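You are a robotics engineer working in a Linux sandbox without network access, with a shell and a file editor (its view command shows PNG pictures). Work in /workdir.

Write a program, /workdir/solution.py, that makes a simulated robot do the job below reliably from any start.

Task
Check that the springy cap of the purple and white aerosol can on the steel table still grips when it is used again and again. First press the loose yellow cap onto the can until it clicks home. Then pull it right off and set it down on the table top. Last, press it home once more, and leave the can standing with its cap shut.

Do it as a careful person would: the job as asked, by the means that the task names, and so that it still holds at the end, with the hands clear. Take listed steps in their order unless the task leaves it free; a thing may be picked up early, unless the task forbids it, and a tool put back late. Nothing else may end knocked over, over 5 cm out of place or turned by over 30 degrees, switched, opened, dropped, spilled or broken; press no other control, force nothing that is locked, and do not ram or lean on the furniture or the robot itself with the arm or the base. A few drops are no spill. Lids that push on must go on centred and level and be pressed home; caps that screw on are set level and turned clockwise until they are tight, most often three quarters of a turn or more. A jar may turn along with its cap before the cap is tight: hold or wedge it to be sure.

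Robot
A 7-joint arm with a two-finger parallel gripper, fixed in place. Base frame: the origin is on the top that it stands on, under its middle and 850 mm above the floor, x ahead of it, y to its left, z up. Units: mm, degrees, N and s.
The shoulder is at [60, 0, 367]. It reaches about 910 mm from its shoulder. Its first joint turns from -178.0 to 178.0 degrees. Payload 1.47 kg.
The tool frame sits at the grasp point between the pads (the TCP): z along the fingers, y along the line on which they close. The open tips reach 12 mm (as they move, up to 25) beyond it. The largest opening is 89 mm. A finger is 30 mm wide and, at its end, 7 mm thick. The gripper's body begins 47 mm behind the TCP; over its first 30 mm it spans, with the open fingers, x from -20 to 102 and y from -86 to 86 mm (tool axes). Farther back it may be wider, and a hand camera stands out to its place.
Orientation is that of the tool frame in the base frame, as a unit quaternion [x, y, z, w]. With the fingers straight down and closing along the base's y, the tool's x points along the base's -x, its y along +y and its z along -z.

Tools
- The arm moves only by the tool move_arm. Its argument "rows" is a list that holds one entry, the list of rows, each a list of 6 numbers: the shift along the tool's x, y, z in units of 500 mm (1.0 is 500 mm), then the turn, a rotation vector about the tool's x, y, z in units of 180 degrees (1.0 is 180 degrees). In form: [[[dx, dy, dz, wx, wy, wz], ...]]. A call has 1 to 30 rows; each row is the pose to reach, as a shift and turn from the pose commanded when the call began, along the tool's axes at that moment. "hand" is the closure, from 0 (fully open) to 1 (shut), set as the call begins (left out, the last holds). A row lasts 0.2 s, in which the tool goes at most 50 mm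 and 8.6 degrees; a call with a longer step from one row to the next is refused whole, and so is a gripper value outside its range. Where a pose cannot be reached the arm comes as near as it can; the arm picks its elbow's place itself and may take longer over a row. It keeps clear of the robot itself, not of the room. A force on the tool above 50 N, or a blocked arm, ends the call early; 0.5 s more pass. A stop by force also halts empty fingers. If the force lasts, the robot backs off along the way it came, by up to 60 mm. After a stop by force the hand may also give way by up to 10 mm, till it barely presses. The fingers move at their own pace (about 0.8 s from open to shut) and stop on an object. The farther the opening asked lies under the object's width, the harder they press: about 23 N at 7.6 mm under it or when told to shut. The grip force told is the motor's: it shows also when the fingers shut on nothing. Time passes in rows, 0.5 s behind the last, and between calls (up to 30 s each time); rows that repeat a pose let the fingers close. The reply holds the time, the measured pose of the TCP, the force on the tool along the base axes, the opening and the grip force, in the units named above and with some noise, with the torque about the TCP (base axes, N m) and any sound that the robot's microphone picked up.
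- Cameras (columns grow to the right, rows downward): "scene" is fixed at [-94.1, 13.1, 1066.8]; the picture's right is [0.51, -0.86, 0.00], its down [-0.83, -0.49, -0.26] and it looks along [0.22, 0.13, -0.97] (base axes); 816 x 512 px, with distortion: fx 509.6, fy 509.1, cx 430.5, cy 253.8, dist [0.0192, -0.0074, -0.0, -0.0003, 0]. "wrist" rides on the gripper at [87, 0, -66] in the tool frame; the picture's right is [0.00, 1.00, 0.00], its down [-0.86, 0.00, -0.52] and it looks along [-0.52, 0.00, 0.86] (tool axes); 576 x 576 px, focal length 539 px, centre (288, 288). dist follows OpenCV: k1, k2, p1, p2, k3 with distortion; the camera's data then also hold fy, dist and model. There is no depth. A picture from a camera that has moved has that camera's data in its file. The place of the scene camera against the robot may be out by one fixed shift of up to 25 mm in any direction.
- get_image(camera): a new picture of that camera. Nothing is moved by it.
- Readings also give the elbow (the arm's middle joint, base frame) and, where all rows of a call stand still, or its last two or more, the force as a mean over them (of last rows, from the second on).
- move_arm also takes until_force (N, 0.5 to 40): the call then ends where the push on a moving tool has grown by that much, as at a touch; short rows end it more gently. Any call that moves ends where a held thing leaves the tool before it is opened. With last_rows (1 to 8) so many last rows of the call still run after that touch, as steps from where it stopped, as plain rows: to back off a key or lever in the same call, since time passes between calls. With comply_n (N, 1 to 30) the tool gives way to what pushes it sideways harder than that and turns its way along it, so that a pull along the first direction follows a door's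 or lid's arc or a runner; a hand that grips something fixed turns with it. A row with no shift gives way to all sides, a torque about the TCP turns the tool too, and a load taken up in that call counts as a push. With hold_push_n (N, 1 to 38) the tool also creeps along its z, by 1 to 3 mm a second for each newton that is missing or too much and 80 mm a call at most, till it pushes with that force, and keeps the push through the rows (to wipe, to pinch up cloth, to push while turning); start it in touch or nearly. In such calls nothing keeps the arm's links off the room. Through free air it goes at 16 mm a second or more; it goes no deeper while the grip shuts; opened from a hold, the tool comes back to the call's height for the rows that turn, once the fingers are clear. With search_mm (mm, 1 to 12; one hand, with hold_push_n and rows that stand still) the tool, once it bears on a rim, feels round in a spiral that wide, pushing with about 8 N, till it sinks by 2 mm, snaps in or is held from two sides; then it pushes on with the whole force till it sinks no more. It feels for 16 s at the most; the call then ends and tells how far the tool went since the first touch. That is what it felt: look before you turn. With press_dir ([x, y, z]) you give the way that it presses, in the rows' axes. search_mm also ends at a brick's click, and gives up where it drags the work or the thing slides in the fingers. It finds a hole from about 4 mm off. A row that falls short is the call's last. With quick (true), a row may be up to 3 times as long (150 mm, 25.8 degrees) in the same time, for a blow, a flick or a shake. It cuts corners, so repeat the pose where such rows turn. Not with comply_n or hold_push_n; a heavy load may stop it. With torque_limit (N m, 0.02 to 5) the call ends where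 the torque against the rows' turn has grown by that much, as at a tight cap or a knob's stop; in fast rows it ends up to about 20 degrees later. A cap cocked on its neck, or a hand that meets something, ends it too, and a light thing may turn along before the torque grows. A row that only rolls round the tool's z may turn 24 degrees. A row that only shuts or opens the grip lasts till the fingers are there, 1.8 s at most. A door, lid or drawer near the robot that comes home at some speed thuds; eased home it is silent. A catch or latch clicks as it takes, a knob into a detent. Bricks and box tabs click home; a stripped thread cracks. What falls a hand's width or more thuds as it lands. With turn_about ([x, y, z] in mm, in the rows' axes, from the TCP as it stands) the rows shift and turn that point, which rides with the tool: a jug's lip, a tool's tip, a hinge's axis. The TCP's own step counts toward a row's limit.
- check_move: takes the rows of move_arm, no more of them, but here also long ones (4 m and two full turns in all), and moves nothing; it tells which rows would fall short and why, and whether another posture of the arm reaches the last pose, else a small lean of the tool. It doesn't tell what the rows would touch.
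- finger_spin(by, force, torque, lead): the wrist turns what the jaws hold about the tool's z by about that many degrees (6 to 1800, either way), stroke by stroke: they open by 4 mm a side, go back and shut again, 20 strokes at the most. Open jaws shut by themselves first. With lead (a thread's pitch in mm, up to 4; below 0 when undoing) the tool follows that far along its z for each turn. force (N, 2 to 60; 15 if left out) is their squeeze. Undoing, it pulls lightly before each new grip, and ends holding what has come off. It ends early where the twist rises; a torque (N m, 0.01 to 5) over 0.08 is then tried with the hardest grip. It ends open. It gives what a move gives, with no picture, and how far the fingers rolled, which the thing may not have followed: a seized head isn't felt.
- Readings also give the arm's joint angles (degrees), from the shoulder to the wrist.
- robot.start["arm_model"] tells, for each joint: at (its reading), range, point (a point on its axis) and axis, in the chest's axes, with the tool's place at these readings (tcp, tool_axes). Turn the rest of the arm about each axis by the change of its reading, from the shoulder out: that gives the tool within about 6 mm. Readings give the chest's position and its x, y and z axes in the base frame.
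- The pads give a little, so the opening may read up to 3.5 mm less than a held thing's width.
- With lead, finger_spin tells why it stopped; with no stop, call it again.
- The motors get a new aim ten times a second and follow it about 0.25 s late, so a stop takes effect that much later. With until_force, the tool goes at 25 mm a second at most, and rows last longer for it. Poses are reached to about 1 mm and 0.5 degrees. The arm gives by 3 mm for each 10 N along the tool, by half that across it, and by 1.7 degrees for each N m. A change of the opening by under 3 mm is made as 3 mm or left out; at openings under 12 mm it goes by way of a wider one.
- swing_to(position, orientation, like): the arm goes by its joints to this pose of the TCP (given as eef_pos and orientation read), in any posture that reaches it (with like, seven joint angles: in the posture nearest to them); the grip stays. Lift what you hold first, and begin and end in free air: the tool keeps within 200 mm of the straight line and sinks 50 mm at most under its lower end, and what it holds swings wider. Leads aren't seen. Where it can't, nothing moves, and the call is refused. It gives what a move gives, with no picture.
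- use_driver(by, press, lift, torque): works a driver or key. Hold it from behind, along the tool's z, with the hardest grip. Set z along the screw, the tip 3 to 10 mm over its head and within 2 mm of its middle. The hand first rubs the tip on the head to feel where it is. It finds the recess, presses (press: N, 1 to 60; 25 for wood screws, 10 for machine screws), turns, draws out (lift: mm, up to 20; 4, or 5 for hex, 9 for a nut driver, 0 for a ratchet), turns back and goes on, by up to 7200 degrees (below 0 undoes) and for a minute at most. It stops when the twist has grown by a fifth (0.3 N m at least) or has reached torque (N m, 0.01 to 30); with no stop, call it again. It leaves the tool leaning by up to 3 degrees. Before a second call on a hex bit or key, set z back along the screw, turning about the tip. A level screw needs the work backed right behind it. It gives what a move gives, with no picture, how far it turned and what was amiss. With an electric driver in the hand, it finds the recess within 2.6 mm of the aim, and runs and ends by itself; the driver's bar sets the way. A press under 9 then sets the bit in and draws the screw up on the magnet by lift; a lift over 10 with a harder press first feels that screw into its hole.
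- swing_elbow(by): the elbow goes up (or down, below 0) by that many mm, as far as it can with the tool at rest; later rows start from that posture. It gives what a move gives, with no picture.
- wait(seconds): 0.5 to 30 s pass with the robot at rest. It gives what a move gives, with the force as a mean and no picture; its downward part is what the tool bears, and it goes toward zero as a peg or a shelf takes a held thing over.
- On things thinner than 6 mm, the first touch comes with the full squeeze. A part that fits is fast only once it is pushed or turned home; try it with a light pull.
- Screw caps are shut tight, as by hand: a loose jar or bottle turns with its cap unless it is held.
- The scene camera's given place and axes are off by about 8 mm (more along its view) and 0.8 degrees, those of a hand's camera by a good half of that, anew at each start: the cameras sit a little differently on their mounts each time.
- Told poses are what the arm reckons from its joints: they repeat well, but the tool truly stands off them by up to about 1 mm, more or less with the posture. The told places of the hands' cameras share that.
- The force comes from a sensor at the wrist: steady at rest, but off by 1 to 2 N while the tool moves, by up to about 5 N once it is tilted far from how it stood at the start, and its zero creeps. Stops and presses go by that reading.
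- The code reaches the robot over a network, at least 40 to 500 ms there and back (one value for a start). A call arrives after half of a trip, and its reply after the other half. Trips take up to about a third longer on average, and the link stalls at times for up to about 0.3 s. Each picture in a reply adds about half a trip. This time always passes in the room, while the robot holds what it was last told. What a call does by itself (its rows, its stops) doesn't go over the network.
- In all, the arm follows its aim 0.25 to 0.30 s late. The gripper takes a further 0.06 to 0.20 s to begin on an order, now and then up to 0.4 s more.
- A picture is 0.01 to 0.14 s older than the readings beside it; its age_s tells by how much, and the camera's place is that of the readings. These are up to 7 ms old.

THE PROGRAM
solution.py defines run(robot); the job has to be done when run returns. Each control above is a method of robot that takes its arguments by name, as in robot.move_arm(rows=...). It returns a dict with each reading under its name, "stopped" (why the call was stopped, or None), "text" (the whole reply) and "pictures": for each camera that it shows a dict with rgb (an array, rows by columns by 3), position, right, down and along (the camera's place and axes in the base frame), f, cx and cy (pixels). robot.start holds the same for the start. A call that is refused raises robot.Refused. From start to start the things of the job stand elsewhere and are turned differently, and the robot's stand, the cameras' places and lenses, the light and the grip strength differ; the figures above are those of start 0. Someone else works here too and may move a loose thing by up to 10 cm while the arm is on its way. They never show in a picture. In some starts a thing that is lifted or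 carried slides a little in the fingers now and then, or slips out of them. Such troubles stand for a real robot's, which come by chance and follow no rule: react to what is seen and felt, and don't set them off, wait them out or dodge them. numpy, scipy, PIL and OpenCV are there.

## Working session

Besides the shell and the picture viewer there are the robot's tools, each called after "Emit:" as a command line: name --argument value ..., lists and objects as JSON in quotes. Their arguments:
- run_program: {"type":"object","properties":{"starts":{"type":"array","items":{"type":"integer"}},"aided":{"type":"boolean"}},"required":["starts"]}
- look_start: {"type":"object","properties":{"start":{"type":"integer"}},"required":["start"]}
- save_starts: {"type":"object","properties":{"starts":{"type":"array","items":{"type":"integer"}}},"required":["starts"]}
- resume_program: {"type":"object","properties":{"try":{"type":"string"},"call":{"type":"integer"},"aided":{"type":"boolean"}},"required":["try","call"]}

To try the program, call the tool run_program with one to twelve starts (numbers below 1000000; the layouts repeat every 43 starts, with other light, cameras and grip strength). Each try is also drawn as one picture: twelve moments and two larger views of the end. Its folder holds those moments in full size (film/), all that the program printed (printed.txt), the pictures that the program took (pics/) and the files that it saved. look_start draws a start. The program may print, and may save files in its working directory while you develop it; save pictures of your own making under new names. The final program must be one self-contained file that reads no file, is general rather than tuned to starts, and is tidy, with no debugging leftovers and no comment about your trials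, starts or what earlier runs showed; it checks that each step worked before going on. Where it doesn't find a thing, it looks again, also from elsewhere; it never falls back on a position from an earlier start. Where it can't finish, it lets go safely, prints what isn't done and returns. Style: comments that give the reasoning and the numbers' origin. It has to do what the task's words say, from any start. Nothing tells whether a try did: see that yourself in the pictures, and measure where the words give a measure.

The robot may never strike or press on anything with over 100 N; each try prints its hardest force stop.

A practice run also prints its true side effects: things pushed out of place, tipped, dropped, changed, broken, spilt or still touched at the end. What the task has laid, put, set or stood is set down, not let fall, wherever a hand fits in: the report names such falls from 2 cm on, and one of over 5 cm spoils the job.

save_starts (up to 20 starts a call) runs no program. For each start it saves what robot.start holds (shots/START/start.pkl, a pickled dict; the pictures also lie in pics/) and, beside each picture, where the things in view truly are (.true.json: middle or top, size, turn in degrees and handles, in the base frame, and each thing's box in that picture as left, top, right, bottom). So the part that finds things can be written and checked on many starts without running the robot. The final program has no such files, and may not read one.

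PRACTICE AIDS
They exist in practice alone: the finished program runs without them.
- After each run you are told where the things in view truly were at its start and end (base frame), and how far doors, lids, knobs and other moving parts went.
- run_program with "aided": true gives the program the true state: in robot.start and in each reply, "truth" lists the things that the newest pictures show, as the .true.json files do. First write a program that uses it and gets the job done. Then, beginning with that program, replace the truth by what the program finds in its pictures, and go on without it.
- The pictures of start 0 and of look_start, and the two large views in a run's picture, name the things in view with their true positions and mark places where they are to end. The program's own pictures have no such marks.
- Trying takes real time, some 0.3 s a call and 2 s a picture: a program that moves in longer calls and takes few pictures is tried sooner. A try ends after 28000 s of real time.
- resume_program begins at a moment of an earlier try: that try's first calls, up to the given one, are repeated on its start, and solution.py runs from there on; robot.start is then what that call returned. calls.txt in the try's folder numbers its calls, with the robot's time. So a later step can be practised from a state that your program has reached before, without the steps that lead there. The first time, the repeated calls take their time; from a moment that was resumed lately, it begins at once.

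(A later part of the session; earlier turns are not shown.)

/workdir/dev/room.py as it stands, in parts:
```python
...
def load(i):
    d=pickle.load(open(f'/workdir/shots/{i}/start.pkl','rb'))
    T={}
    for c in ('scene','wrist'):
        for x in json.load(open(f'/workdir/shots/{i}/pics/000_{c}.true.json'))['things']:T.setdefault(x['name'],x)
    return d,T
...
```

Emit:
run_program --starts '[27,18,3]' --aided true

```text
start 27: the program ran to its end; ended at 127 s after 78 calls; force stops 0; side effects: tile foam can/cap is still touched; picture: runs/046_start27/film.png
truly, at the start (base frame, mm): aerosol can middle [393.0, 232.0, 115.0], turned 107.0 degrees; white hand towel middle [275.0, 357.0, 272.0], its own corners [[211.0, 421.0, 73.0], [348.0, 296.0, 75.0], [352.0, 296.0, 106.0], [218.0, 429.0, 107.0]], 5% lying open; paper roll of the paper towel holder middle [236.0, 358.0, 826.0], turned to 0.0 degrees (shut 0.0, open 360.0); lid middle [163.0, 233.0, 30.0], turned -45.0 degrees; nail brush middle [283.0, 283.0, 15.0], turned -45.0 degrees
truly, at the end (base frame, mm): aerosol can middle [389.0, 232.0, 115.0], turned 109.0 degrees; lid middle [168.0, 234.0, 33.0], turned -30.0 degrees; nail brush middle [283.0, 283.0, 15.0], turned -45.0 degrees; white hand towel middle [275.0, 358.0, 272.0], its own corners [[210.0, 421.0, 73.0], [348.0, 298.0, 75.0], [352.0, 297.0, 106.0], [217.0, 429.0, 108.0]], 5% lying open
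truly, parts that move: paper roll of the paper towel holder turns from 0 (shut) to 360 (open) degrees: 0 at the start, 0 to 0 on the way, 0 at the end; lever of the door to the golf den turns from 0 (shut) to 40 (open) degrees: -0 at the start, -0 to -0 on the way, -0 at the end
230.0], 0)]
     can [394.6 234.6   6. ] [-0.2  0.5] sup [1.  0.9 0.8 0.5 0.9 0.9 0.5 1. ]
     cap None
57 t90 pull_cap/grip_can/go_over/go_over [330.4 188.6 339.7] F [ 0.2 -0.3 -1. ] w 88.4 g 0.0 [  65  -43  -26  150  -22   59 -161]  
58 t91 pull_cap/grip_can/go_over/go_over [394.4 234.5 339.5] F [ 0.2 -0.3 -1.3] w 88.4 g 0.0 [  71  -25  -33  139  -18   52 -166]  
59 t92 pull_cap/grip_can [394.8 234.4 295.5] F [ 0.2 -0.2 -1. ] w 88.4 g 0.0   
60 pull_cap/grip_can/shut_can/look PIC wrist [('aer', [393.0, 232.0, 115.0], 0), ('lid', [393.0, 232.0, 230.0], 0)]
     can [389.9 234.1   4.2] [-0.6 -0.1] sup [0.  0.8 0.8 0.4 0.9 0.8 0.8 0.8]
     seated [387.6 234.  204.4] [-1.3 -0.4] sup [0.6 1.  1.  1. ]
     diff [-0.   0.1  0.2]
61 t94 pull_cap/grip_can [387.1 234.2 290. ] F [-0.1 -0.3 -1.1] w 88.4 g 0.1   
62 t97 pull_cap/grip_can [387.7 233.8 233.6] F [ 0.5 -0.  -0.9] w 88.4 g 0.0   
63 t99 pull_cap/grip_can/_grip [388.4 233.4 234.3] F [ 0.7 -0.9  0.5] w 65.7 g 7.5   
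64 t101 pull_cap/lift [387.9 233.7 243.3] F [ 0.2 -0.1 -6.1] w 65.3 g 7.2   
65 t102 pull_cap/carry [387.9 233.7 243.2] F [ 0.2 -0.2 -6.1] w 65.3 g 7.0   
66 t104 pull_cap/carry [380.7 226.5 244.2] F [ 0.3 -0.2 -1.1] w 65.7 g 8.8   ['heard: pop']
67 t106 pull_cap [380.7 227.  294.7] F [ 0.4  0.  -1. ] w 65.7 g 8.2   
68 pull_cap/look PIC wrist [('aer', [389.0, 232.0, 115.0], 0), ('lid', [386.0, 231.0, 284.0], 5)]
     can [385.5 233.6   5.2] [-0.5 -0. ] sup [0.1 0.9 0.8 0.7 1.  0.8 0.7 0.8]
69 t107 set_down_cap/go_over/go_over/rise [379.9 227.9 339.6] F [ 0.3  0.  -1.1] w 65.7 g 8.2 [  69  -28  -30  141  -19   53 -164]  
71 t113 set_down_cap/go_over/go_over [189.8 142.9 340.9] F [ 0.6 -0.7  0.8] w 65.7 g 8.0 [ 32 -55  19 154   5  87 -56]  
72 t115 set_down_cap/go_over/go_over [168.6 233.9 340.3] F [ 0.1 -0.6  1.1] w 65.7 g 8.3 [ 18 -42  36 141  20  87 -19]  
73 set_down_cap/look PIC wrist [('lid', [165.0, 228.0, 329.0], 5)]
     held [169.9 226.6 304.9] [3.7 3.7] sup [1.  0.3 0.  0.8]
74 t118 set_down_cap [169.4 234.9 136.3] F [0.8 0.9 2.9] w 65.7 g 8.5   
75 t123 set_down_cap [167.1 232.6  37.8] F [-0.4 -0.8  4. ] w 62.4 g 2.4  stopped in row 21: the held thing left the tool; the commanded p 
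76 t126 set_down_cap/listen/wait [167.1 232.6  37.8] F [-0.1 -0.4  1.7] w 62.4 g 1.7   
77 set_down_cap/listen PIC scene [('aer', [389.0, 232.0, 115.0], 0), ('lid', [168.0, 234.0, 33.0], 90)]
78 set_down_cap/listen PIC wrist [('aer', [389.0, 232.0, 115.0], 0), ('lid', [168.0, 234.0, 33.0], 90)]
dropped

start 18: the program ran to its end; ended at 233 s after 136 calls; force stops 0; side effects: tile foam can was pushed out of place; picture: runs/046_start18/film.png
truly, at the start (base frame, mm): aerosol can middle [107.0, -221.0, 115.0], turned -34.0 degrees; steel side table top [170.0, -53.0, 0.0], turned -90.0 degrees; lever of the door to the golf den middle [345.0, -505.0, 92.0], turned to -0.0 degrees (shut 0.0, open 40.0)
truly, at the end (base frame, mm): aerosol can middle [109.0, -175.0, 115.0], turned -100.0 degrees; steel side table top [170.0, -53.0, 0.0], turned -90.0 degrees; white hand towel middle [448.0, 7.0, 272.0], its own corners [[447.0, 98.0, 73.0], [456.0, -87.0, 75.0], [458.0, -90.0, 107.0], [457.0, 98.0, 107.0]], 5% lying open; lid middle [279.0, -1.0, 30.0], turned -155.0 degrees; nail brush middle [400.0, -50.0, 15.0], turned -90.0 degrees
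truly, parts that move: lever of the door to the golf den turns from 0 (shut) to 40 (open) degrees: -0 at the start, -0 to -0 on the way, -0 at the end; paper roll of the paper towel holder turns from 0 (shut) to 360 (open) degrees: 0 at the start, 0 to 0 on the way, 0 at the end
 0.3 -0.4] w 62.1 g 2.5   
118 press_cap/go_over/go_over/reaches CHECK would fall short: row 4, 5, 6, 7, 8, 9, 10, 11, 12 (row 4: the arm would meet the robot's body; short by 32.0 mm and 18.0 degrees;
119 press_cap/go_over/go_over/reaches CHECK would fall short: row 4, 5, 6, 7, 8, 9, 10, 11, 12 (row 4: the arm would meet the robot's body; short by 32.0 mm and 17.0 degrees;
120 press_cap/go_over/go_over/reaches CHECK would fall short: row 3, 4, 5, 6, 7, 8, 9, 10, 11 (row 3: the arm would meet the robot's body; short by 5.0 mm and 2.0 degrees; an
121 press_cap/go_over/go_over/reaches CHECK would fall short: row 4, 5, 6, 7, 8, 9, 10, 11, 12, 13 (row 4: the arm would meet the robot's body; short by 21.0 mm and 13.0 degr
122 press_cap/go_over/go_over/reaches CHECK would fall short: row 3, 4, 5, 6, 7, 8, 9, 10 (row 3: the arm would meet the robot's body; short by 21.0 mm and 8.0 degrees; anoth
123 press_cap/go_over/go_over/reaches CHECK would fall short: row 3, 4, 5, 6, 7, 8, 9 (row 3: the arm would meet the robot's body; short by 43.0 mm and 12.0 degrees; another 
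124 press_cap/go_over/go_over/reaches CHECK would fall short: row 4, 5, 6, 7, 8, 9, 10, 11, 12, 13, 14 (row 4: the arm would meet the robot's body; short by 14.0 mm and 9.0 d
125 press_cap/go_over/go_over/reaches CHECK would fall short: row 4, 5, 6, 7, 8, 9, 10, 11, 12, 13, 14, 15 (row 4: the arm would meet the robot's body; short by 8.0 mm and 7.
126 press_cap/go_over/go_over/reaches CHECK would fall short: row 3, 4, 5, 6, 7, 8, 9 (row 3: the arm would meet the robot's body; short by 43.0 mm and 9.0 degrees; another p
127 press_cap/go_over/go_over/reaches CHECK would fall short: row 4, 5, 6, 7, 8, 9, 10, 11, 12, 13, 14, 15, 16 (row 4: the arm would meet the robot's body; short by 4.0 mm an
128 t210 press_cap/go_over/go_over/pass_mast [184.4   1.4 695. ] F [-0.2 -0.1 -0.3] w 62.1 g 2.5 [ 142   29 -165   70    4  148  -24]  
Not done: it found no way there; nothing moved
131 t214 let_go/go_over/go_over [278.9  -0.6 339.5] F [ 0.4  0.2 -0.2] w 62.1 g 2.0 [ 160   43 -164  148    9   86  -11]  
132 t219 let_go [278.4  -0.4 220. ] F [0.3 0.2 0.1] w 62.1 g 2.2   
133 t224 let_go [278.7  -0.7  99.8] F [0.3 0.2 0. ] w 62.1 g 3.3   
134 t228 let_go [278.9  -0.8  44.6] F [ 0.3  0.1 -0.1] w 62.1 g 3.0  stopped in row 13: the force on the tool changed by as much as w 
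135 t230 let_go/_grip [278.5  -0.6  45.4] F [ 0.2  0.1 -0. ] w 88.8 g 0.0   
136 t233 rise [280.1  -1.  340.2] F [ 0.   0.5 -0.2] w 88.8 g 0.1

start 3: the program ran to its end; ended at 44 s after 63 calls; force stops 0; side effects: none; picture: runs/046_start3/film.png
truly, at the start (base frame, mm): aerosol can middle [402.0, 220.0, 115.0], turned -66.0 degrees; white hand towel middle [240.0, 393.0, 272.0], its own corners [[176.0, 456.0, 73.0], [313.0, 332.0, 75.0], [317.0, 331.0, 107.0], [183.0, 464.0, 107.0]], 5% lying open; lid middle [127.0, 269.0, 30.0], turned -45.0 degrees; nail brush middle [247.0, 318.0, 15.0], turned -45.0 degrees
truly, at the end (base frame, mm): aerosol can middle [402.0, 220.0, 115.0], turned -66.0 degrees
truly, parts that move: lever of the door to the golf den turns from 0 (shut) to 40 (open) degrees: -0 at the start, -0 to -0 on the way, -0 at the end
 CHECK would fall short: row 1, 2, 3, 4, 5, 6, 7, 8, 9, 10 (row 1: the arm would meet the robot's body; short by 290.0 mm and 0.0 degrees
49 t37 find/go_over/pass_mast [  82.3 -126.   625.4] F [ 0.1 -0.1 -0.2] w 89.0 g 0.3 [-67 -38  -5  95  -2 135   9]  ["out of reach, approached as far as the arm can: row 1 (row 1: the arm would meet the robot's body; short by 36"]
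50 find/go_over/reaches CHECK would fall short: row 1, 2, 3, 4, 5, 6, 7, 8, 9, 10 (row 1: the arm would meet the robot's body; short by 290.0 mm and 0.0 degrees
51 find/look PIC scene [('aer', [402.0, 220.0, 115.0], 0)]
52 find/go_over/reaches CHECK would fall short: row 1, 2, 3, 4, 5, 6, 7, 8, 9, 10, 11 (row 1: the arm would meet the robot's body; short by 290.0 mm and 0.0 deg
53 t39 find/go_over/pass_mast [  82.3 -126.   625.5] F [ 0.1 -0.1 -0.2] w 89.0 g 0.0 [-67 -38  -5  95  -2 135   9]  ["out of reach, approached as far as the arm can: row 1 (row 1: the arm would meet the robot's body; short by 36"]
54 find/go_over/reaches CHECK would fall short: row 1, 2, 3, 4, 5, 6, 7, 8, 9, 10, 11 (row 1: the arm would meet the robot's body; short by 290.0 mm and 0.0 deg
55 find/look PIC scene [('aer', [402.0, 220.0, 115.0], 0)]
56 find/go_over/reaches CHECK would fall short: row 1, 2, 3, 4, 5, 6, 7, 8, 9, 10, 11 (row 1: the arm would meet the robot's body; short by 290.0 mm and 0.0 deg
57 t41 find/go_over/pass_mast [  82.3 -126.   625.4] F [ 0.  -0.1 -0.1] w 89.0 g 0.0 [-67 -38  -5  95  -2 135   9]  ["out of reach, approached as far as the arm can: row 1 (row 1: the arm would meet the robot's body; short by 36"]
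58 find/go_over/reaches CHECK would fall short: row 1, 2, 3, 4, 5, 6, 7, 8, 9, 10, 11 (row 1: the arm would meet the robot's body; short by 290.0 mm and 0.0 deg
59 find/look PIC scene [('aer', [402.0, 220.0, 115.0], 0)]
60 find/go_over/reaches CHECK would fall short: row 1, 2, 3, 4, 5, 6, 7, 8, 9, 10 (row 1: the arm would meet the robot's body; short by 290.0 mm and 0.0 degrees
61 t42 find/go_over/pass_mast [  82.3 -126.   625.4] F [ 0.1 -0.2 -0.1] w 89.0 g 0.1 [-67 -38  -5  95  -2 135   9]  ["out of reach, approached as far as the arm can: row 1 (row 1: the arm would meet the robot's body; short by 36"]
62 find/go_over/reaches CHECK would fall short: row 1, 2, 3, 4, 5, 6, 7, 8, 9, 10 (row 1: the arm would meet the robot's body; short by 290.0 mm and 0.0 degrees
Not done: the cap cannot be found standing on the table
63 t44 let_go/_grip [  82.3 -126.   625.4] F [ 0.1 -0.1 -0.2] w 89.0 g 0.0
```

```bash
cd /workdir; python dev/brief.py 046 | cut -c1-700; cut -c1-210 runs/046_start27/printed.txt | sed -n 1,90p; cut -c1-250 runs/046_start3/printed.txt | sed -n 1,22p
```

```text
046_start18 t 233 pics 20 1:FIND@ f 5:FIND@ f 35:PRESS-FAIL z231,[,0.3,-0.3,18.,] 44:PRESS+,[,0.1,1.2,18.1] 90:pop@rub[104, -142, 249] strokes 13 93:FIND@pull_cap f Not done: it found no way there; nothing moved 134:STOP@let_go
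046_start27 t 126 pics 21 1:FIND@ f 26:PRESS-FAIL z225,[,0.7,1.,18.2] 35:PRESS+,[,0.3,-0.,17.7] 39:FIND@pull_cap/grip_can f 50:FIND@pull_cap/grip_can f 66:pop@carry[381, 226, 244] 75:LOST@set_down_cap dropped
046_start3 t 44 pics 14 1:FIND@ f 5:FIND@ 10:SHORT@find/go_over/pass_mast 12:FIND@ 13:SHORT@find/go_over/pass_mast 15:SHORT@find/go_over/pass_mast 17:FIND@ 18:SHORT@find/go_over/pass_mast 20:SHORT@find/go_over/pass_mast 22:FIND@ 23:SHORT@find/go_over/pass_mast 25:SHORT@find/go_over/pass_mast 27:FIND@ 28:SHORT@find/go_over/pass_mast 30:SHORT@find/go_over/pass_mast 32:FIND@ 33:SHORT@find/go_over/pass_mast 35:SHORT@find/go_over/pass_mast 37:FIND@ 38:SHORT@find/go_over/pass_mast 40:SHORT@find/go_over/pass_mast 42:FIND@ 43:SHORT@find/go_over/pass_mast 45:SHORT@find/go_over/pass_mast 47:FIND@ 49:SHORT@find/go_over/pass_mast 51:FIND@ 53:SHORT@find/go_over/pass_mast 55:FIND@ 57:SHORT@find/go_over/pa
1 find/look PIC scene [('aer', [393.0, 232.0, 115.0], 0), ('lid', [163.0, 233.0, 30.0], 0)]
3 t3 find/go_over [117.6 207.3 340. ] F [ 0.8 -0.5 -0.8] w 88.8 g 0.0 [ 64 -57  18 156   3  79 -91]  
4 find/look PIC wrist [('aer', [393.0, 232.0, 115.0], 0), ('lid', [163.0, 233.0, 30.0], 0)]
     can [393.8 234.6   6.9] [-0.2  0.5] sup [1.  1.  0.8 0.6 1.  0.9 0.6 1. ]
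     cap [164.4 236.8   2.3] [-0.  0.] sup [0.  0.1 1.  1. ]
5 t5 press_cap/pick_cap/_grip [117.8 207.3 340. ] F [ 0.7 -0.4 -0.7] w 88.8 g 0.2   
7 t10 press_cap/pick_cap/go_over/go_over [164.4 236.7 340.1] F [ 0.1 -0.7  1.1] w 88.8 g 0.0 [ 24 -40  34 142  18  86 -21]  
8 t10 press_cap/pick_cap [163.9 236.5 270.5] F [ 0.3 -0.5  1. ] w 88.8 g 0.0   
9 t16 press_cap/pick_cap [164.8 237.4 139.1] F [ 0.1 -0.6  1.7] w 88.8 g 0.0   
10 press_cap/pick_cap/look PIC wrist [('aer', [393.0, 232.0, 115.0], 0), ('lid', [163.0, 233.0, 30.0], 0)]
     can None
     cap [167.9 233.9   5.3] [0.3 0. ] sup [0. 1. 1. 1.]
11 t18 press_cap/pick_cap [167.  233.7 100.4] F [ 0.  -0.5  1.4] w 88.8 g 0.2   
12 t21 press_cap/pick_cap [168.5 234.6  32.6] F [ 0.  -0.1  1.5] w 88.8 g 0.0   
13 t23 press_cap/pick_cap/_grip [168.4 234.5  33. ] F [ 0.2 -0.1  2.2] w 62.7 g 2.8   
14 t24 press_cap/pick_cap [167.8 234.3  79.8] F [ 0.2 -0.3  1. ] w 62.7 g 3.1   
15 t27 press_cap/pick_cap/rise [168.5 234.5 339.6] F [ 0.4 -0.4  0.9] w 62.7 g 2.6   
17 t32 press_cap/go_over/go_over [264.6 143.  340.4] F [ 0.4 -0.3 -1.2] w 62.7 g 2.9 [  59  -62  -16  160  -21   70 -148]  
18 t34 press_cap/go_over/go_over [393.6 234.6 340.1] F [ 0.3 -0.1 -1.3] w 62.7 g 3.5 [  73  -26  -34  138  -19   52 -165]  
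19 press_cap/line_up/look PIC wrist [('aer', [393.0, 232.0, 115.0], 0), ('lid', [396.0, 237.0, 337.0], 1)]
     held [389.7 238.1 313.5] [-1.5 -0.6] sup [1.  0.6 0.  0.7]
20 t36 press_cap/line_up [393.  234.1 281.7] F [ 0.2  0.  -1.2] w 62.7 g 2.6   
21 press_cap/line_up/look PIC wrist [('aer', [393.0, 232.0, 115.0], 0), ('lid', [396.0, 236.0, 279.0], 1)]
     held [389.  237.4 254.8] [-1.5 -0.7] sup [1.  0.5 0.  0.7]
     can [389.3 233.9   5.6] [-0.6 -0.1] sup [0.  1.  0.8 0.4 1.  0.8 0.5 0.7]
     diff [ 1.7  3.7 49.2]
22 t38 press_cap/line_up [391.9 230.3 250.9] F [ 0.2  0.2 -1.2] w 65.7 g 8.6   
23 press_cap/line_up/look PIC wrist [('aer', [393.0, 232.0, 115.0], 0), ('lid', [395.0, 232.0, 248.0], 1)]
     held [388.1 234.1 224.1] [-1.5 -0.7] sup [1.  0.5 0.  0.7]
     can [389.6 234.1   6.1] [-0.9 -0.2] sup [0.3 0.9 0.8 0.4 1.  0.8 0.6 0.9]
     diff [ 1.6  0.6 18. ]
24 t40 press_cap/line_up [391.  230.7 251.2] F [ 0.3  0.1 -1.2] w 65.7 g 8.7   
25 press_cap/line_up/look PIC wrist [('aer', [393.0, 232.0, 115.0], 0), ('lid', [394.0, 233.0, 248.0], 1)]
     held [387.4 234.5 224.2] [-1.6 -0.8] sup [1.  0.5 0.  0.7]
     can [389.6 234.1   6. ] [-0.8 -0.2] sup [0.3 0.8 0.8 0.4 1.  0.9 0.6 0.8]
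     diff [ 0.7  1.  18.2]
26 t44 press_cap [391.8 231.1 225.2] F [-0.1  0.4  7.3] w 65.7 g 8.8   
27 t46 press_cap/go_over/go_over/rise [390.6 230.9 335.1] F [ 0.1  0.2 -1.2] w 65.7 g 9.0 [  71  -26  -33  140  -19   51 -165]  
29 t47 press_cap/go_over/go_over [390.7 234.  340.5] F [ 0.1 -0.4 -1.4] w 65.7 g 8.3 [  71  -26  -33  139  -19   52 -166]  
30 press_cap/line_up/look PIC wrist [('aer', [393.0, 232.0, 115.0], 0), ('lid', [392.0, 235.0, 346.0], 0)]
     held [385.1 236.8 322.2] [-0.7 -0.1] sup [1.  0.4 0.  0.6]
31 t48 press_cap/line_up [390.3 234.1 273.2] F [-0.1 -0.3 -1.1] w 65.7 g 8.7   
32 press_cap/line_up/look PIC wrist [('aer', [393.0, 232.0, 115.0], 0), ('lid', [392.0, 235.0, 279.0], 0)]
     held [384.4 236.7 254.4] [-0.6 -0. ] sup [1.  0.3 0.  0.6]
     can [389.6 234.2   5.9] [-0.6 -0.2] sup [0.1 0.9 0.8 0.4 1.  0.8 0.5 0.8]
     diff [-2.9  3.  48.6]
33 t50 press_cap/line_up [392.9 230.9 242.4] F [ 0.1 -0.1 -1. ] w 65.7 g 8.6   
34 press_cap/line_up/look PIC wrist [('aer', [393.0, 232.0, 115.0], 0), ('lid', [394.0, 232.0, 248.0], 1)]
     held [387.2 233.4 223.7] [-0.7 -0.1] sup [1.  0.4 0.  0.6]
     can [389.5 234.1   6. ] [-0.7 -0.2] sup [0.3 0.9 0.8 0.4 1.  0.9 0.6 0.8]
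     diff [ 0.3 -0.  17.7]
35 t55 press_cap [395.3 233.2 224.3] F [-0.9 -1.1  0.1] w 65.7 g 8.4  stopped in row 16: the force on the tool changed by as much as w ['heard: snap']
36 t57 press_cap/release/_grip [395.3 233.2 224.3] F [-0.1 -0.4 -0.8] w 88.4 g 0.0   
37 t59 press_cap/release [395.4 232.9 295.1] F [ 0.4 -0.2 -1.4] w 88.4 g 0.1   
38 pull_cap/grip_can/shut_can/look PIC wrist [('aer', [393.0, 232.0, 115.0], 0), ('lid', [393.0, 232.0, 230.0], 0)]
     can [390.  234.    4.2] [-0.6 -0. ] sup [0.  0.8 0.8 0.4 0.9 0.8 0.8 0.8]
     seated None
39 pull_cap/grip_can/find/look PIC scene [('aer', [393.0, 232.0, 115.0], 0), ('lid', [393.0, 232.0, 230.0], 0)]
40 t61 pull_cap/grip_can/find/go_over/rise [395.  232.6 339.8] F [ 0.2 -0.2 -1.2] w 88.4 g 0.0 [  70  -25  -32  139  -18   52 -167]  
42 t66 pull_cap/grip_can/find/go_over [143.  195.  339.5] F [ 0.5 -0.3 -0.3] w 88.4 g 0.0 [ 56 -58  18 157   3  80 -92]  
43 t67 pull_cap/grip_can/find/go_over [121.5 206.1 340.9] F [ 0.5 -0.3 -0.3] w 88.4 g 0.1 [ 60 -58  19 156   4  79 -94]  
44 pull_cap/grip_can/find/look PIC wrist [('aer', [393.0, 232.0, 115.0], 0), ('lid', [393.0, 232.0, 230.0], 0)]
     can [394.5 234.4   6.2] [-0.2  0.5] sup [1.  0.9 0.8 0.5 1.  0.9 0.5 1. ]
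     cap None
46 t73 pull_cap/grip_can/go_over/go_over [297.4 166.8 339.3] F [ 0.   0.1 -0.9] w 88.4 g 0.0 [  63  -52  -23  156  -23   64 -160]  
47 t74 pull_cap/grip_can/go_over/go_over [395.6 233.6 341.4] F [ 0.3  0.  -1.2] w 88.4 g 0.0 [  71  -25  -33  139  -19   52 -165]  
48 t76 pull_cap/grip_can [394.7 233.1 295.1] F [ 0.  -0.2 -1.4] w 88.4 g 0.0   
49 pull_cap/grip_can/shut_can/look PIC wrist [('aer', [393.0, 232.0, 115.0], 0), ('lid', [393.0, 232.0, 230.0], 0)]
     can [389.8 233.9   3.7] [-0.6  0. ] sup [0.  0.8 0.8 0.4 1.  0.8 0.8 0.9]
     seated None
50 pull_cap/grip_can/find/look PIC scene [('aer', [393.0, 232.0, 115.0], 0), ('lid', [393.0, 232.0, 230.0], 0)]
51 t78 pull_cap/grip_can/find/go_over/rise [394.3 233.5 339.5] F [ 0.3 -0.2 -1.2] w 88.4 g 0.0 [  71  -26  -32  139  -19   51 -165]  
53 t83 pull_cap/grip_can/find/go_over [143.3 194.9 341.4] F [ 0.8 -0.7 -0.4] w 88.4 g 0.1 [ 56 -58  18 156   3  80 -92]  
54 t84 pull_cap/grip_can/find/go_over [121.2 206.2 340. ] F [ 0.8 -0.4 -0.6] w 88.4 g 0.1 [ 60 -58  20 156   5  79 -94]  
55 pull_cap/grip_can/find/look PIC wrist [('aer', [393.0, 232.0, 115.0], 0), ('lid', [393.0, 232.0, 230.0], 0)]
     can [394.6 234.6   6. ] [-0.2  0.5] sup [1.  0.9 0.8 0.5 0.9 0.9 0.5 1. ]
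     cap None
57 t90 pull_cap/grip_can/go_over/go_over [330.4 188.6 339.7] F [ 0.2 -0.3 -1. ] w 88.4 g 0.0 [  65  -43  -26  150  -22   59 -161]  
58 t91 pull_cap/grip_can/go_over/go_over [394.4 234.5 339.5] F [ 0.2 -0.3 -1.3] w 88.4 g 0.0 [  71  -25  -33  139  -18   52 -166]  
59 t92 pull_cap/grip_can [394.8 234.4 295.5] F [ 0.2 -0.2 -1. ] w 88.4 g 0.0   
60 pull_cap/grip_can/shut_can/look PIC wrist [('aer', [393.0, 232.0, 115.0], 0), ('lid', [393.0, 232.0, 230.0], 0)]
     can [389.9 234.1   4.2] [-0.6 -0.1] sup [0.  0.8 0.8 0.4 0.9 0.8 0.8 0.8]
     seated [387.6 234.  204.4] [-1.3 -0.4] sup [0.6 1.  1.  1. ]
     diff [-0.   0.1  0.2]
61 t94 pull_cap/grip_can [387.1 234.2 290. ] F [-0.1 -0.3 -1.1] w 88.4 g 0.1   
62 t97 pull_cap/grip_can [387.7 233.8 233.6] F [ 0.5 -0.  -0.9] w 88.4 g 0.0   
63 t99 pull_cap/grip_can/_grip [388.4 233.4 234.3] F [ 0.7 -0.9  0.5] w 65.7 g 7.5   
64 t101 pull_cap/lift [387.9 233.7 243.3] F [ 0.2 -0.1 -6.1] w 65.3 g 7.2   
65 t102 pull_cap/carry [387.9 233.7 243.2] F [ 0.2 -0.2 -6.1] w 65.3 g 7.0   
66 t104 pull_cap/carry [380.7 226.5 244.2] F [ 0.3 -0.2 -1.1] w 65.7 g 8.8   ['heard: pop']
1 find/look PIC scene [('aer', [402.0, 220.0, 115.0], 0), ('lid', [127.0, 269.0, 30.0], 0)]
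3 t4 find/go_over [124.5 205.1 340.1] F [ 0.2  0.  -0.1] w 89.0 g 0.1 [  45  -63   29  156   14   81 -104]  
4 find/look PIC wrist [('aer', [402.0, 220.0, 115.0], 0), ('lid', [127.0, 269.0, 30.0], 0)]
     can [397.1 207.1  -0.7] [-0.1  0.4] sup [1.  0.7 0.8 0.9 0.9 0.7 0.4 0.5]
     cap None
5 find/look PIC scene [('aer', [402.0, 220.0, 115.0], 0), ('lid', [127.0, 269.0, 30.0], 0)]
6 find/go_over/reaches CHECK would fall short: row 11, 12, 13, 14, 15, 16 (row 11: joint 2, 7 at its end (1 is at the shoulder); short by 3.0 mm and 40.0 degre
7 t10 find/go_over/pass_mast [218.9  56.7 369.3] F [-0.2 -0.5 -0.5] w 89.0 g 0.0 [-13 -58  20 148  13  99 -22]  
8 t13 find/go_over/pass_mast [177.8  44.6 695. ] F [-0.3 -0.3 -0.3] w 89.0 g 0.0 [-17 -28  15  70   3 148 -21]  
9 t15 find/go_over/pass_mast/swing_to [  80.8 -123.1  694.7] F [ 0.1 -0.2  0. ] w 89.0 g 0.0 [-77 -26  -2  70   0 148   2]  
10 t17 find/go_over/pass_mast [  82.3 -126.   625.5] F [ 0.2 -0.2  0. ] w 89.0 g 0.1 [-67 -38  -5  95  -2 136   9]  ["out of reach, approached as far as the arm can: row 2 (row 2: the arm would meet the robot's body; short by 9."]
11 find/go_over/reaches CHECK would fall short: row 1, 2, 3, 4, 5, 6, 7, 8, 9, 10, 11 (row 1: the arm would meet the robot's body; short by 290.0 mm and 0.0 deg
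12 find/look PIC scene [('aer', [402.0, 220.0, 115.0], 0)]
13 t18 find/go_over/pass_mast [  82.3 -126.   625.4] F [ 0.  -0.1  0. ] w 89.0 g 0.0 [-67 -38  -5  95  -2 135   9]  ["out of reach, approached as far as the arm can: row 1 (row 1: the arm would meet the robot's body; short by 36"]
14 find/go_over/reaches CHECK would fall short: row 1, 2, 3, 4, 5, 6, 7, 8, 9, 10, 11 (row 1: the arm would meet the robot's body; short by 290.0 mm and 0.0 deg
15 t19 find/go_over/pass_mast [  82.3 -126.   625.5] F [ 0.  -0.1 -0.1] w 89.0 g 0.0 [-67 -38  -5  95  -2 135   9]  ["out of reach, approached as far as the arm can: row 1 (row 1: the arm would meet the robot's body; short by 36"]
16 find/go_over/reaches CHECK would fall short: row 1, 2, 3, 4, 5, 6, 7, 8, 9, 10, 11 (row 1: the arm would meet the robot's body; short by 290.0 mm and 0.0 deg
17 find/look PIC scene [('aer', [402.0, 220.0, 115.0], 0)]
18 t21 find/go_over/pass_mast [  82.3 -126.   625.4] F [ 0.  -0.1 -0.1] w 89.0 g 0.0 [-67 -38  -5  95  -2 135   9]  ["out of reach, approached as far as the arm can: row 1 (row 1: the arm would meet the robot's body; short by 36"]
19 find/go_over/reaches CHECK would fall short: row 1, 2, 3, 4, 5, 6, 7, 8, 9, 10, 11, 12 (row 1: the arm would meet the robot's body; short by 290.0 mm and 0.0
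20 t22 find/go_over/pass_mast [  82.3 -126.   625.4] F [ 0.1 -0.2 -0.1] w 89.0 g 0.2 [-67 -38  -5  95  -2 135   9]  ["out of reach, approached as far as the arm can: row 1 (row 1: the arm would meet the robot's body; short by 36"]
21 find/go_over/reaches CHECK would fall short: row 1, 2, 3, 4, 5, 6, 7, 8, 9, 10, 11, 12 (row 1: the arm would meet the robot's body; short by 290.0 mm and 0.0
```

```bash
cd /workdir; grep -v "^    " runs/046_start18/printed.txt | grep -v "rub\|carry" | cut -c1-200 | sed -n '/^33 /,/^119 /p'; python -c "
import pickle,numpy as np
s=pickle.load(open('shots/18/start.pkl','rb'));m=s['arm_model'];print(m)"; cat dev/kin.py
```

```text
33 t54 press_cap/line_up [ 106.6 -220.8  258. ] F [ 0.1  0.3 -0.2] w 64.5 g 8.7   
34 press_cap/line_up/look PIC wrist [('aer', [107.0, -221.0, 115.0], 0), ('lid', [107.0, -221.0, 249.0], 0)]
35 t58 press_cap [ 106.7 -221.1  230.9] F [0.6 0.8 7.5] w 64.5 g 8.2   
36 t60 press_cap/go_over/go_over/rise [ 107.2 -220.1  336.7] F [ 0.   0.2 -0.1] w 64.5 g 8.6 [-19 -58 -34 150 -34  95 -27]  
38 t60 press_cap/go_over/go_over [ 104.8 -219.   340.2] F [ 0.1  0.1 -0.1] w 64.5 g 9.0 [-20 -59 -33 150 -34  96 -27]  
39 press_cap/line_up/look PIC wrist [('aer', [107.0, -221.0, 115.0], 0), ('lid', [105.0, -219.0, 341.0], 0)]
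40 t62 press_cap/line_up [ 105.1 -219.6  289.8] F [-0.1  0.1  0.1] w 64.5 g 8.6   
41 press_cap/line_up/look PIC wrist [('aer', [107.0, -221.0, 115.0], 0), ('lid', [105.0, -220.0, 290.0], 0)]
42 t64 press_cap/line_up [ 106.8 -219.1  248.7] F [0.  0.1 0.1] w 64.5 g 8.2   
43 press_cap/line_up/look PIC wrist [('aer', [107.0, -221.0, 115.0], 0), ('lid', [107.0, -219.0, 249.0], 0)]
44 t69 press_cap [ 107.2 -221.1  223.9] F [0.2 0.1 0.8] w 64.5 g 8.8  stopped in row 17: the force on the tool changed by as much as w ['heard: snap']
45 t71 press_cap/release/_grip [ 107.2 -221.   223.8] F [0.1 0.1 0.2] w 88.8 g 0.0   
46 t73 press_cap/release [ 106.6 -220.3  295.5] F [ 0.2  0.2 -0.1] w 88.8 g 0.0   
47 pull_cap/grip_can/shut_can/look PIC wrist [('aer', [107.0, -221.0, 115.0], 0), ('lid', [107.0, -221.0, 230.0], 0)]
48 t74 pull_cap/grip_can [ 106.4 -220.3  289.7] F [ 0.2 -0.4  0. ] w 88.8 g 0.1   
49 t78 pull_cap/grip_can [ 105.9 -218.9  233.3] F [0.1 0.1 0. ] w 88.8 g 0.0   
50 t80 pull_cap/grip_can/_grip [ 105.9 -219.1  233.6] F [-0.  -0.6  0.7] w 64.5 g 8.2   
51 t82 pull_cap/lift [ 105.8 -218.9  243.5] F [-0.1  0.3 -5. ] w 64.5 g 8.6   
91 t162 pull_cap [ 104.5 -141.2  293.9] F [ 0.   0.1 -0.4] w 64.5 g 8.4   
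92 pull_cap/look PIC wrist [('aer', [109.0, -175.0, 115.0], 0), ('lid', [105.0, -142.0, 289.0], 5)]
93 pull_cap/find/look PIC scene [('aer', [109.0, -175.0, 115.0], 0), ('lid', [105.0, -142.0, 289.0], 5)]
94 t163 pull_cap/find/go_over/rise [ 104.8 -141.6  339.7] F [ 0.   0.2 -0.2] w 64.5 g 9.1 [-17 -75 -33 154 -24 106  45]  
96 t168 pull_cap/find/go_over [ 186.5 -172.7  340. ] F [-0.1  0.1 -0.2] w 64.5 g 8.5 [ 26 -78 -38 151 -44 112 -29]  
97 pull_cap/find/look PIC wrist [('aer', [109.0, -175.0, 115.0], 0), ('lid', [190.0, -170.0, 333.0], 1)]
99 t171 set_down_cap/go_over/go_over [279.7  -1.6 339.7] F [ 0.   0.  -0.1] w 64.5 g 8.4 [ 52 -54 -31 149 -28  94 -19]  
100 set_down_cap/look PIC wrist [('aer', [109.0, -175.0, 115.0], 0), ('lid', [282.0, 2.0, 333.0], 1)]
101 t174 set_down_cap [279.   -1.3 141.7] F [ 0.   0.1 -0.5] w 64.5 g 8.2   
102 t179 set_down_cap [279.3  -0.5  36.6] F [ 0.1  0.4 -0.2] w 62.1 g 2.8  stopped in row 24: the force on the tool changed by as much as w 
103 t181 set_down_cap/_grip [279.3  -0.5  36.5] F [ 0.1  0.3 -0.2] w 88.8 g 0.0   
104 t183 set_down_cap [279.3  -0.5 139.9] F [ 0.   0.3 -0.3] w 88.8 g 0.0   
105 set_down_cap/look PIC wrist [('aer', [109.0, -175.0, 115.0], 0), ('lid', [282.0, 3.0, 30.0], 0)]
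106 t185 press_cap/pick_cap/_grip [279.4  -0.4 139.9] F [ 0.1  0.3 -0.3] w 88.8 g 0.1   
107 t186 press_cap/pick_cap/go_over/go_over/rise [278.2   0.1 339.8] F [ 0.2 -0.1 -0.1] w 88.8 g 0.0 [ 55 -56 -32 149 -30  95 -17]  
109 t187 press_cap/pick_cap/go_over/go_over [280.7   2.6 340.6] F [-0.1  0.2 -0.3] w 88.8 g 0.1 [ 56 -56 -32 149 -31  95 -20]  
110 t188 press_cap/pick_cap [280.3   2.3 270. ] F [0.1 0.1 0. ] w 88.8 g 0.1   
111 t194 press_cap/pick_cap [281.4   1.9 139.6] F [ 0.1  0.2 -0.3] w 88.8 g 0.1   
112 press_cap/pick_cap/look PIC wrist [('aer', [109.0, -175.0, 115.0], 0), ('lid', [282.0, 3.0, 30.0], 0)]
113 t195 press_cap/pick_cap [280.8   2.7 100. ] F [ 0.2  0.1 -0.5] w 88.8 g 0.0   
114 t199 press_cap/pick_cap [281.5   2.6  33.3] F [-0.1  0.1 -0.1] w 88.8 g 0.0   
115 t201 press_cap/pick_cap/_grip [281.5   2.6  33.5] F [0.  0.1 0.5] w 62.4 g 3.7   
116 t202 press_cap/pick_cap [280.6   2.5  79.4] F [ 0.4  0.7 -0.2] w 62.4 g 3.8   
117 t205 press_cap/pick_cap/rise [281.3   3.1 340.3] F [ 0.3  0.3 -0.4] w 62.1 g 2.5   
118 press_cap/go_over/go_over/reaches CHECK would fall short: row 4, 5, 6, 7, 8, 9, 10, 11, 12 (row 4: the arm would meet the robot's body; short by 32.0 mm and 18.0 degrees;
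119 press_cap/go_over/go_over/reaches CHECK would fall short: row 4, 5, 6, 7, 8, 9, 10, 11, 12 (row 4: the arm would meet the robot's body; short by 32.0 mm and 17.0 degrees;
{'at': [-83.3, -8.25, 1.93, 106.75, 0.29, 81.52, 98.58], 'range': [[-175.0, 175.0], [-116.0, 118.0], [-175.0, 175.0], [-3.0, 181.0], [-175.0, 175.0], [-95.0, 178.0], [-175.0, 175.0]], 'point': [[60.0, 0.0, 0.0], [60.0, 0.0, 0.0], [55.1, 41.7, 290.0], [62.9, -9.6, 297.5], [115.4, -355.9, 323.5], [115.4, -355.9, 323.5], [126.7, -431.0, 226.5]], 'axis': [[0.0, 0.0, 1.0], [0.9932, 0.1166, 0.0], [-0.0167, 0.1424, 0.9897], [0.9887, 0.1496, -0.0048], [0.1472, -0.978, -0.148], [0.9889, 0.1488, 0.0001], [0.0, 0.0005, -1.0]], 'slides': [False, False, False, False, False, False, False], 'tcp': [126.7, -430.9, 76.7], 'tool_axes': [[-1.0, 0.0003, 0.0], [0.0003, 1.0, 0.0005], [0.0, 0.0005, -1.0]]}
import numpy as np,pickle
from scipy.spatial.transform import Rotation as Rot
from scipy.optimize import least_squares
np.set_printoptions(precision=0,suppress=True,linewidth=200)
M=pickle.load(open('/workdir/shots/0/start.pkl','rb'))['arm_model']
def fk(q):
    R=np.eye(3);t=np.array([0,0,367.]);pts=[]
    for qi,q0,ax,pt in zip(q,M['at'],M['axis'],M['point']):
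        pt=np.array(pt);pts.append(R@pt+t)
        r=Rot.from_rotvec(np.array(ax)*np.radians(qi-q0)).as_matrix()
        t=t+R@(pt-r@pt);R=R@r
    return R@np.array(M['tcp'])+t,R@np.array(M['tool_axes']).T,np.array(pts)
def down(yaw):
    a=np.radians(yaw);x=np.array([np.cos(a),np.sin(a),0]);z=np.array([0,0,-1.]);return np.column_stack([x,np.cross(z,x),z])
def ik(p,R,q0):
    def f(q):
        P,RR,_=fk(q);return np.r_[P-p,200*Rot.from_matrix(RR.T@R).as_rotvec(),q[2]-q0[2]]
    s=least_squares(f,q0);return s.x
if __name__=='__main__':
    for z in (30,55,230,300,340,400):
        for r in (170,195,220,260,300,350,420):
            q=ik(np.array([60+r,0,z]),down(0),np.array([0,-20,0,150,0,40,0.]));P,R,pts=fk(q)
            print(z,r,q[[1,3,5]],'elbow',(pts[3]-[60,0,0])[[0,2]],'wrist',(pts[5]-[60,0,0])[[0,2]],end=' | ' if r in(170,220,300) else '\n')
```

```bash
cd /workdir/dev; cat t7.py room.py t3.py; python t7.py
```

```text
from room import load,frame,ids
from main import *
np.set_printoptions(precision=0,suppress=True,linewidth=200)
for i in ids[:42]:
    d,T=load(i);o,R,a=frame(T);can=np.array(T['aerosol can']['centre'][:2]);f=lambda p:(p[...,:2]-o)@R
    via,spot,n=plan_rub(can,[o,can]);J=f(FIRST_AXIS)
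    print('%2d'%i,'cap',np.array(polar(o)),'can',np.array(polar(can)),'spot',np.array(polar(spot)),'start',np.array(polar(np.array(d['eef_pos']))),round(d['eef_pos'][2]),np.array(d['joint angles'])[[0,1,2,6]],'wall az %.0f d %.0f'%(wrap(a+90),220-J[1]),'tow',np.array(polar(o+R@[-7,140])),'cam',np.array(d['pictures']['scene']['position']))
import pickle,json,glob,os,numpy as np,cv2
def load(i):
    d=pickle.load(open(f'/workdir/shots/{i}/start.pkl','rb'))
    T={}
    for c in ('scene','wrist'):
        for x in json.load(open(f'/workdir/shots/{i}/pics/000_{c}.true.json'))['things']:T.setdefault(x['name'],x)
    return d,T
def frame(T):
    # room frame: origin cap, y toward wall
    if 'lid' in T:
        a=np.radians(T['lid']['yaw']);o=np.array(T['lid']['centre'][:2])
    elif 'steel side table' in T:
        t=T['steel side table'];a=np.radians(t['yaw']);R=np.array([[np.cos(a),-np.sin(a)],[np.sin(a),np.cos(a)]]);o=np.array(t['top'][:2])+R@[-53,110]
    else:
        t=T['white hand towel'];c=np.array(t['own_corners']);v=c[1,:2]-c[0,:2];a=np.radians(round(np.degrees(np.arctan2(v[1],v[0]))/45)*45)
        R=np.array([[np.cos(a),-np.sin(a)],[np.sin(a),np.cos(a)]]);o=np.array(t['centre'][:2])-R@[-7.5,168]
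    R=np.array([[np.cos(a),-np.sin(a)],[np.sin(a),np.cos(a)]])
    return o,R,np.degrees(a)
def proj(p,P):
    q=np.asarray(P,float)-p['position'];x=q@p['right'];y=q@p['down'];z=q@p['along'];x=x/z;y=y/z
    if 'dist' in p:
        k1,k2,p1,p2,k3=p['dist'];r=x*x+y*y;s=1+k1*r+k2*r*r+k3*r**3
        x,y=x*s+2*p1*x*y+p2*(r+2*x*x),y*s+p1*(r+2*y*y)+2*p2*x*y
    return np.stack([p['f']*x+p['cx'],p.get('fy',p['f'])*y+p['cy']],-1)
ids=sorted(int(os.path.basename(p)) for p in glob.glob('/workdir/shots/*') if os.path.exists(p+'/start.pkl'))
if __name__=='__main__':
    for i in ids:
        d,T=load(i);o,R,a=frame(T);f=lambda p:np.round(R.T@(np.array(p[:2])-o)).astype(int)
        can=np.array(T['aerosol can']['centre'][:2])
        lv=T.get('lever of the door to the golf den')
        print(i,'yaw',a,'cap',np.round(o),'r %.0f'%np.hypot(*(o-[60,0])),'can',can,'r %.0f'%np.hypot(*(can-[60,0])),'| room: can',f(can),'d %.0f'%np.hypot(*f(can)),'J1',f([60,0]),'eef',f(d['eef_pos']),d['eef_pos'][2],'lev',lv and f(lv['pivot']),'q',np.round(d['joint angles']).astype(int))
from room import load,frame,ids
from main import *
np.set_printoptions(precision=0,suppress=True,linewidth=200)
print(hand_axes(0).as_matrix().round(2).tolist(), hand_axes(30).apply([0,1,0]).round(2).tolist())
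for i in ids[:42]:
    d,T=load(i);o,R,a=frame(T);can=np.array(T['aerosol can']['centre'][:2]);f=lambda p:(p[...,:2]-o)@R
    def clr(place,h,b,can=None):
        H=hand_axes(polar(place)[0]+b).apply(HAND)+at(place,h);q=f(H)
        tw=np.hypot(np.maximum(0,abs(q[:,0]+8)-100),np.maximum(0,140-q[:,1])).min()
        return '%4d wall%4.0f tow%4.0f pl%3.0f can%4.0f rw%4.0f'%(b,220-q[:,1].max(),tw,min([99,*plate_gap(H[H[:,2]<110])]),99 if can is None else distance(H,can).min()-33,polar(place)[1]-76+51*heading(b)[0])
    b=rank_bearings(o,GRIP,0,can)[0];b2=rank_bearings(can,233,b)[0];via,spot,n=plan_rub(can,[o,can]);b3=rank_bearings(spot+8*n,233,b2)[0]
    rest=o if distance(o,spot)>100 else can;b4=rank_bearings(rest,GRIP,b3,spot)[0]
    w=f(line([can,via,spot],40));br=np.hypot(np.maximum(0,abs(w[:,0]-50)-45),np.maximum(0,abs(w[:,1]-120)-16)).min()-33
    print('%2d'%i,'cap',clr(o,33,b,can),'| can',clr(can,233,b2)[:21],'| spot',spot,n,b3,'ang %.0f'%(wrap(2*(polar(spot)[0]+b3+90-np.degrees(np.arctan2(n[1],n[0]))))/2),'d %.0f br %.0f edge %.0f'%(distance(spot,can),br,264-f(spot)[0]),'| rest',rest is o,clr(rest,33,b4,spot))
 0 cap [ 91. 269.] can [ 53. 234.] spot [ 59. 214.] start [ 22. 357.] 452 [  61.  -28.  -30. -145.] wall az 45 d 408 tow [ 76. 384.] cam [ -94.   13. 1067.]
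 1 cap [-31. 245.] can [-96. 227.] spot [-100.  164.] start [-34. 348.] 468 [-42. -25.   6. 143.] wall az -45 d 458 tow [-35. 383.] cam [ 162. -278. 1058.]
 2 cap [ 84. 306.] can [ 58. 208.] spot [ 58. 208.] start [15. 93.] 188 [  9. -58.   6.  -9.] wall az 45 d 458 tow [ 73. 427.] cam [ -14.  417. 1048.]
 3 cap [ 76. 277.] can [ 33. 407.] spot [ 49. 169.] start [ 50. 279.] 370 [  41.  -40.    7. -135.] wall az 45 d 458 tow [ 67. 406.] cam [ 176.   12. 1065.]
 4 cap [-31. 245.] can [-79. 242.] spot [-75. 168.] start [-25. 337.] 381 [-32. -28.   6. 152.] wall az -45 d 458 tow [-35. 383.] cam [  -8. -244. 1051.]
 5 cap [ 24. 242.] can [-38. 209.] spot [-47. 161.] start [ 35. 341.] 425 [  54.  -28.  -15. -138.] wall az 0 d 440 tow [ 17. 376.] cam [ 243.  464. 1356.]
 6 cap [ 91. 269.] can [ 49. 309.] spot [ 59. 214.] start [ 73. 297.] 462 [  64.  -35.    6. -111.] wall az 45 d 407 tow [ 76. 384.] cam [ 118.   33. 1066.]
 7 cap [ 84. 306.] can [ 44. 203.] spot [ 53. 181.] start [ 60. 358.] 435 [  52.  -24.    6. -122.] wall az 45 d 458 tow [ 73. 427.] cam [-340.  381. 1349.]
 8 cap [-82. 283.] can [-96. 171.] spot [-97. 163.] start [-83. 346.] 427 [-90. -26.   6.  94.] wall az -90 d 500 tow [-84. 423.] cam [-269. -130. 1025.]
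 9 cap [ 76. 277.] can [ 26. 328.] spot [ 43. 151.] start [ 84. 389.] 471 [ 77. -17.   6. -98.] wall az 45 d 458 tow [ 67. 406.] cam [ 102.  195. 1075.]
10 cap [-82. 283.] can [-80. 192.] spot [-77. 166.] start [-54. 364.] 416 [-59. -22.   4. 125.] wall az -90 d 500 tow [-84. 423.] cam [ 142. -273. 1078.]
11 cap [ 76. 277.] can [ 58. 259.] spot [ 57. 201.] start [ 17. 345.] 372 [  85.  -47.  -50. -130.] wall az 45 d 457 tow [ 67. 406.] cam [-184.  -47. 1008.]
12 cap [ 31. 197.] can [-15. 317.] spot [-43. 151.] start [-29. 356.] 383 [-40. -24.   9. 147.] wall az 0 d 390 tow [ 19. 328.] cam [ 167.  229. 1055.]
13 cap [  0. 220.] can [-76. 200.] spot [-75. 168.] start [-42. 453.] 440 [-29.  -5. -13. 138.] wall az 0 d 440 tow [  1. 360.] cam [-121. -248. 1014.]
14 cap [  0. 220.] can [-58. 207.] spot [-68. 175.] start [-15. 334.] 403 [-33. -30.  14. 158.] wall az 0 d 440 tow [  1. 360.] cam [ -61. -309. 1011.]
15 cap [-69. 247.] can [-99. 195.] spot [-100.  164.] start [-90. 315.] 341 [-96. -32.   5.  88.] wall az -90 d 450 tow [-75. 383.] cam [ 236.  -32. 1072.]
16 cap [ 13. 226.] can [-47. 207.] spot [-47. 161.] start [-28. 409.] 387 [-49. -14.  19. 148.] wall az 0 d 440 tow [  9. 364.] cam [-700. -540.  889.]
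17 cap [ 76. 277.] can [ 37. 338.] spot [ 53. 181.] start [ 15. 335.] 378 [  76.  -44.  -45. -135.] wall az 45 d 457 tow [ 67. 406.] cam [  78.   40. 1074.]
18 cap [  0. 220.] can [-78. 226.] spot [-75. 168.] start [-81. 436.] 444 [-83.  -8.   2.  99.] wall az 0 d 440 tow [  1. 360.] cam [ 310.  164. 1059.]
19 cap [ 76. 277.] can [ 48. 255.] spot [ 57. 201.] start [ 42. 345.] 461 [  44.  -25.   -2. -137.] wall az 45 d 457 tow [ 67. 406.] cam [ -71.  172. 1418.]
20 cap [ 76. 277.] can [ 31. 419.] spot [ 47. 163.] start [ -1. 332.] 396 [  81.  -62.  -50. -136.] wall az 45 d 458 tow [ 67. 406.] cam [ 236.   22. 1100.]
21 cap [-55. 242.] can [-88. 222.] spot [-89. 162.] start [-109.  479.] 408 [-109.   -0.    0.   71.] wall az -45 d 458 tow [-50. 380.] cam [ 249. -132. 1065.]
22 cap [ 30. 197.] can [-25. 240.] spot [-43. 151.] start [  2. 260.] 465 [  57.  -53.  -30. -146.] wall az 0 d 390 tow [ 19. 328.] cam [ -44.  231. 1048.]
23 cap [-55. 241.] can [-98. 227.] spot [-103.  166.] start [-54. 281.] 438 [-62. -39.   6. 122.] wall az -45 d 458 tow [-50. 379.] cam [-162.   -3. 1040.]
24 cap [-55. 241.] can [-92. 185.] spot [-91. 162.] start [-44. 347.] 463 [-34. -25.  -8. 139.] wall az -45 d 458 tow [-50. 379.] cam [-211.  -45. 1033.]
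25 cap [ 24. 242.] can [-23. 211.] spot [-43. 151.] start [ 43. 405.] 420 [  37.  -14.    5. -138.] wall az 0 d 440 tow [ 17. 376.] cam [ 353.  -59. 1054.]
26 cap [ 66. 255.] can [ 35. 353.] spot [ 47. 163.] start [ 67. 292.] 390 [  59.  -37.    6. -117.] wall az 45 d 458 tow [ 60. 390.] cam [  84.   26. 1079.]
27 cap [ 66. 255.] can [ 35. 406.] spot [ 47. 163.] start [ 70. 367.] 430 [  63.  -22.    6. -112.] wall az 45 d 458 tow [ 60. 390.] cam [ 331.  133. 1053.]
28 cap [ 84. 306.] can [ 36. 278.] spot [ 51. 175.] start [ 79. 349.] 469 [  70.  -25.    7. -104.] wall az 45 d 458 tow [ 73. 427.] cam [ 131.  128. 1071.]
29 cap [  0. 220.] can [-64. 213.] spot [-68. 175.] start [-34. 430.] 382 [-46.  -9.  10. 144.] wall az 0 d 440 tow [  1. 360.] cam [  86. -284. 1042.]
30 cap [ 30. 197.] can [-25. 308.] spot [-43. 151.] start [  2. 260.] 464 [  57.  -53.  -30. -146.] wall az 0 d 390 tow [ 19. 328.] cam [-144.   68. 1043.]
31 cap [ 84. 306.] can [ 50. 323.] spot [ 59. 214.] start [ 36. 341.] 380 [  52.  -28.  -13. -138.] wall az 45 d 458 tow [ 73. 427.] cam [  86.  323. 1069.]
32 cap [-31. 244.] can [-79. 190.] spot [-77. 166.] start [-97. 322.] 428 [-104.  -31.    5.   80.] wall az -45 d 457 tow [-35. 383.] cam [ 301. -168. 1062.]
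33 cap [ 76. 277.] can [ 35. 341.] spot [ 51. 175.] start [ 10. 386.] 401 [  86.  -41.  -56. -140.] wall az 45 d 457 tow [ 67. 406.] cam [  63.   47. 1089.]
34 cap [-31. 245.] can [-68. 185.] spot [-68. 175.] start [ -6. 336.] 415 [  70.  -54.  -48. -148.] wall az -45 d 458 tow [-35. 383.] cam [ 144.  114. 1055.]
35 cap [-21. 261.] can [-85. 190.] spot [-83. 163.] start [-45. 346.] 367 [-51. -26.   5. 133.] wall az -45 d 458 tow [-28. 395.] cam [ 138. -207. 1058.]
36 cap [  0. 220.] can [-66. 239.] spot [-68. 175.] start [  8. 332.] 440 [  77.  -48.  -44. -139.] wall az 0 d 440 tow [  1. 360.] cam [ 247.  251. 1014.]
37 cap [ 13. 226.] can [-15. 180.] spot [-43. 151.] start [-22. 406.] 361 [-46. -14.  21. 153.] wall az 0 d 440 tow [  9. 364.] cam [  15. -215. 1040.]
38 cap [-55. 242.] can [-100.  216.] spot [-103.  166.] start [-76. 410.] 456 [-80. -13.   4. 103.] wall az -45 d 458 tow [-50. 380.] cam [-237.  -54. 1022.]
40 cap [ 30. 197.] can [-17. 298.] spot [-43. 151.] start [ 16. 263.] 465 [  66.  -50.  -28. -136.] wall az 0 d 390 tow [ 19. 328.] cam [-109.   53. 1051.]
41 cap [-72. 294.] can [-105.  195.] spot [-108.  170.] start [-124.  468.] 419 [-126.   -2.    2.   56.] wall az -90 d 500 tow [-77. 431.] cam [ 190. -275. 1064.]
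42 cap [-27. 196.] can [-67. 211.] spot [-68. 175.] start [-92. 389.] 391 [-96. -17.   4.  87.] wall az -45 d 407 tow [-34. 334.] cam [ 194.  154. 1052.]
```

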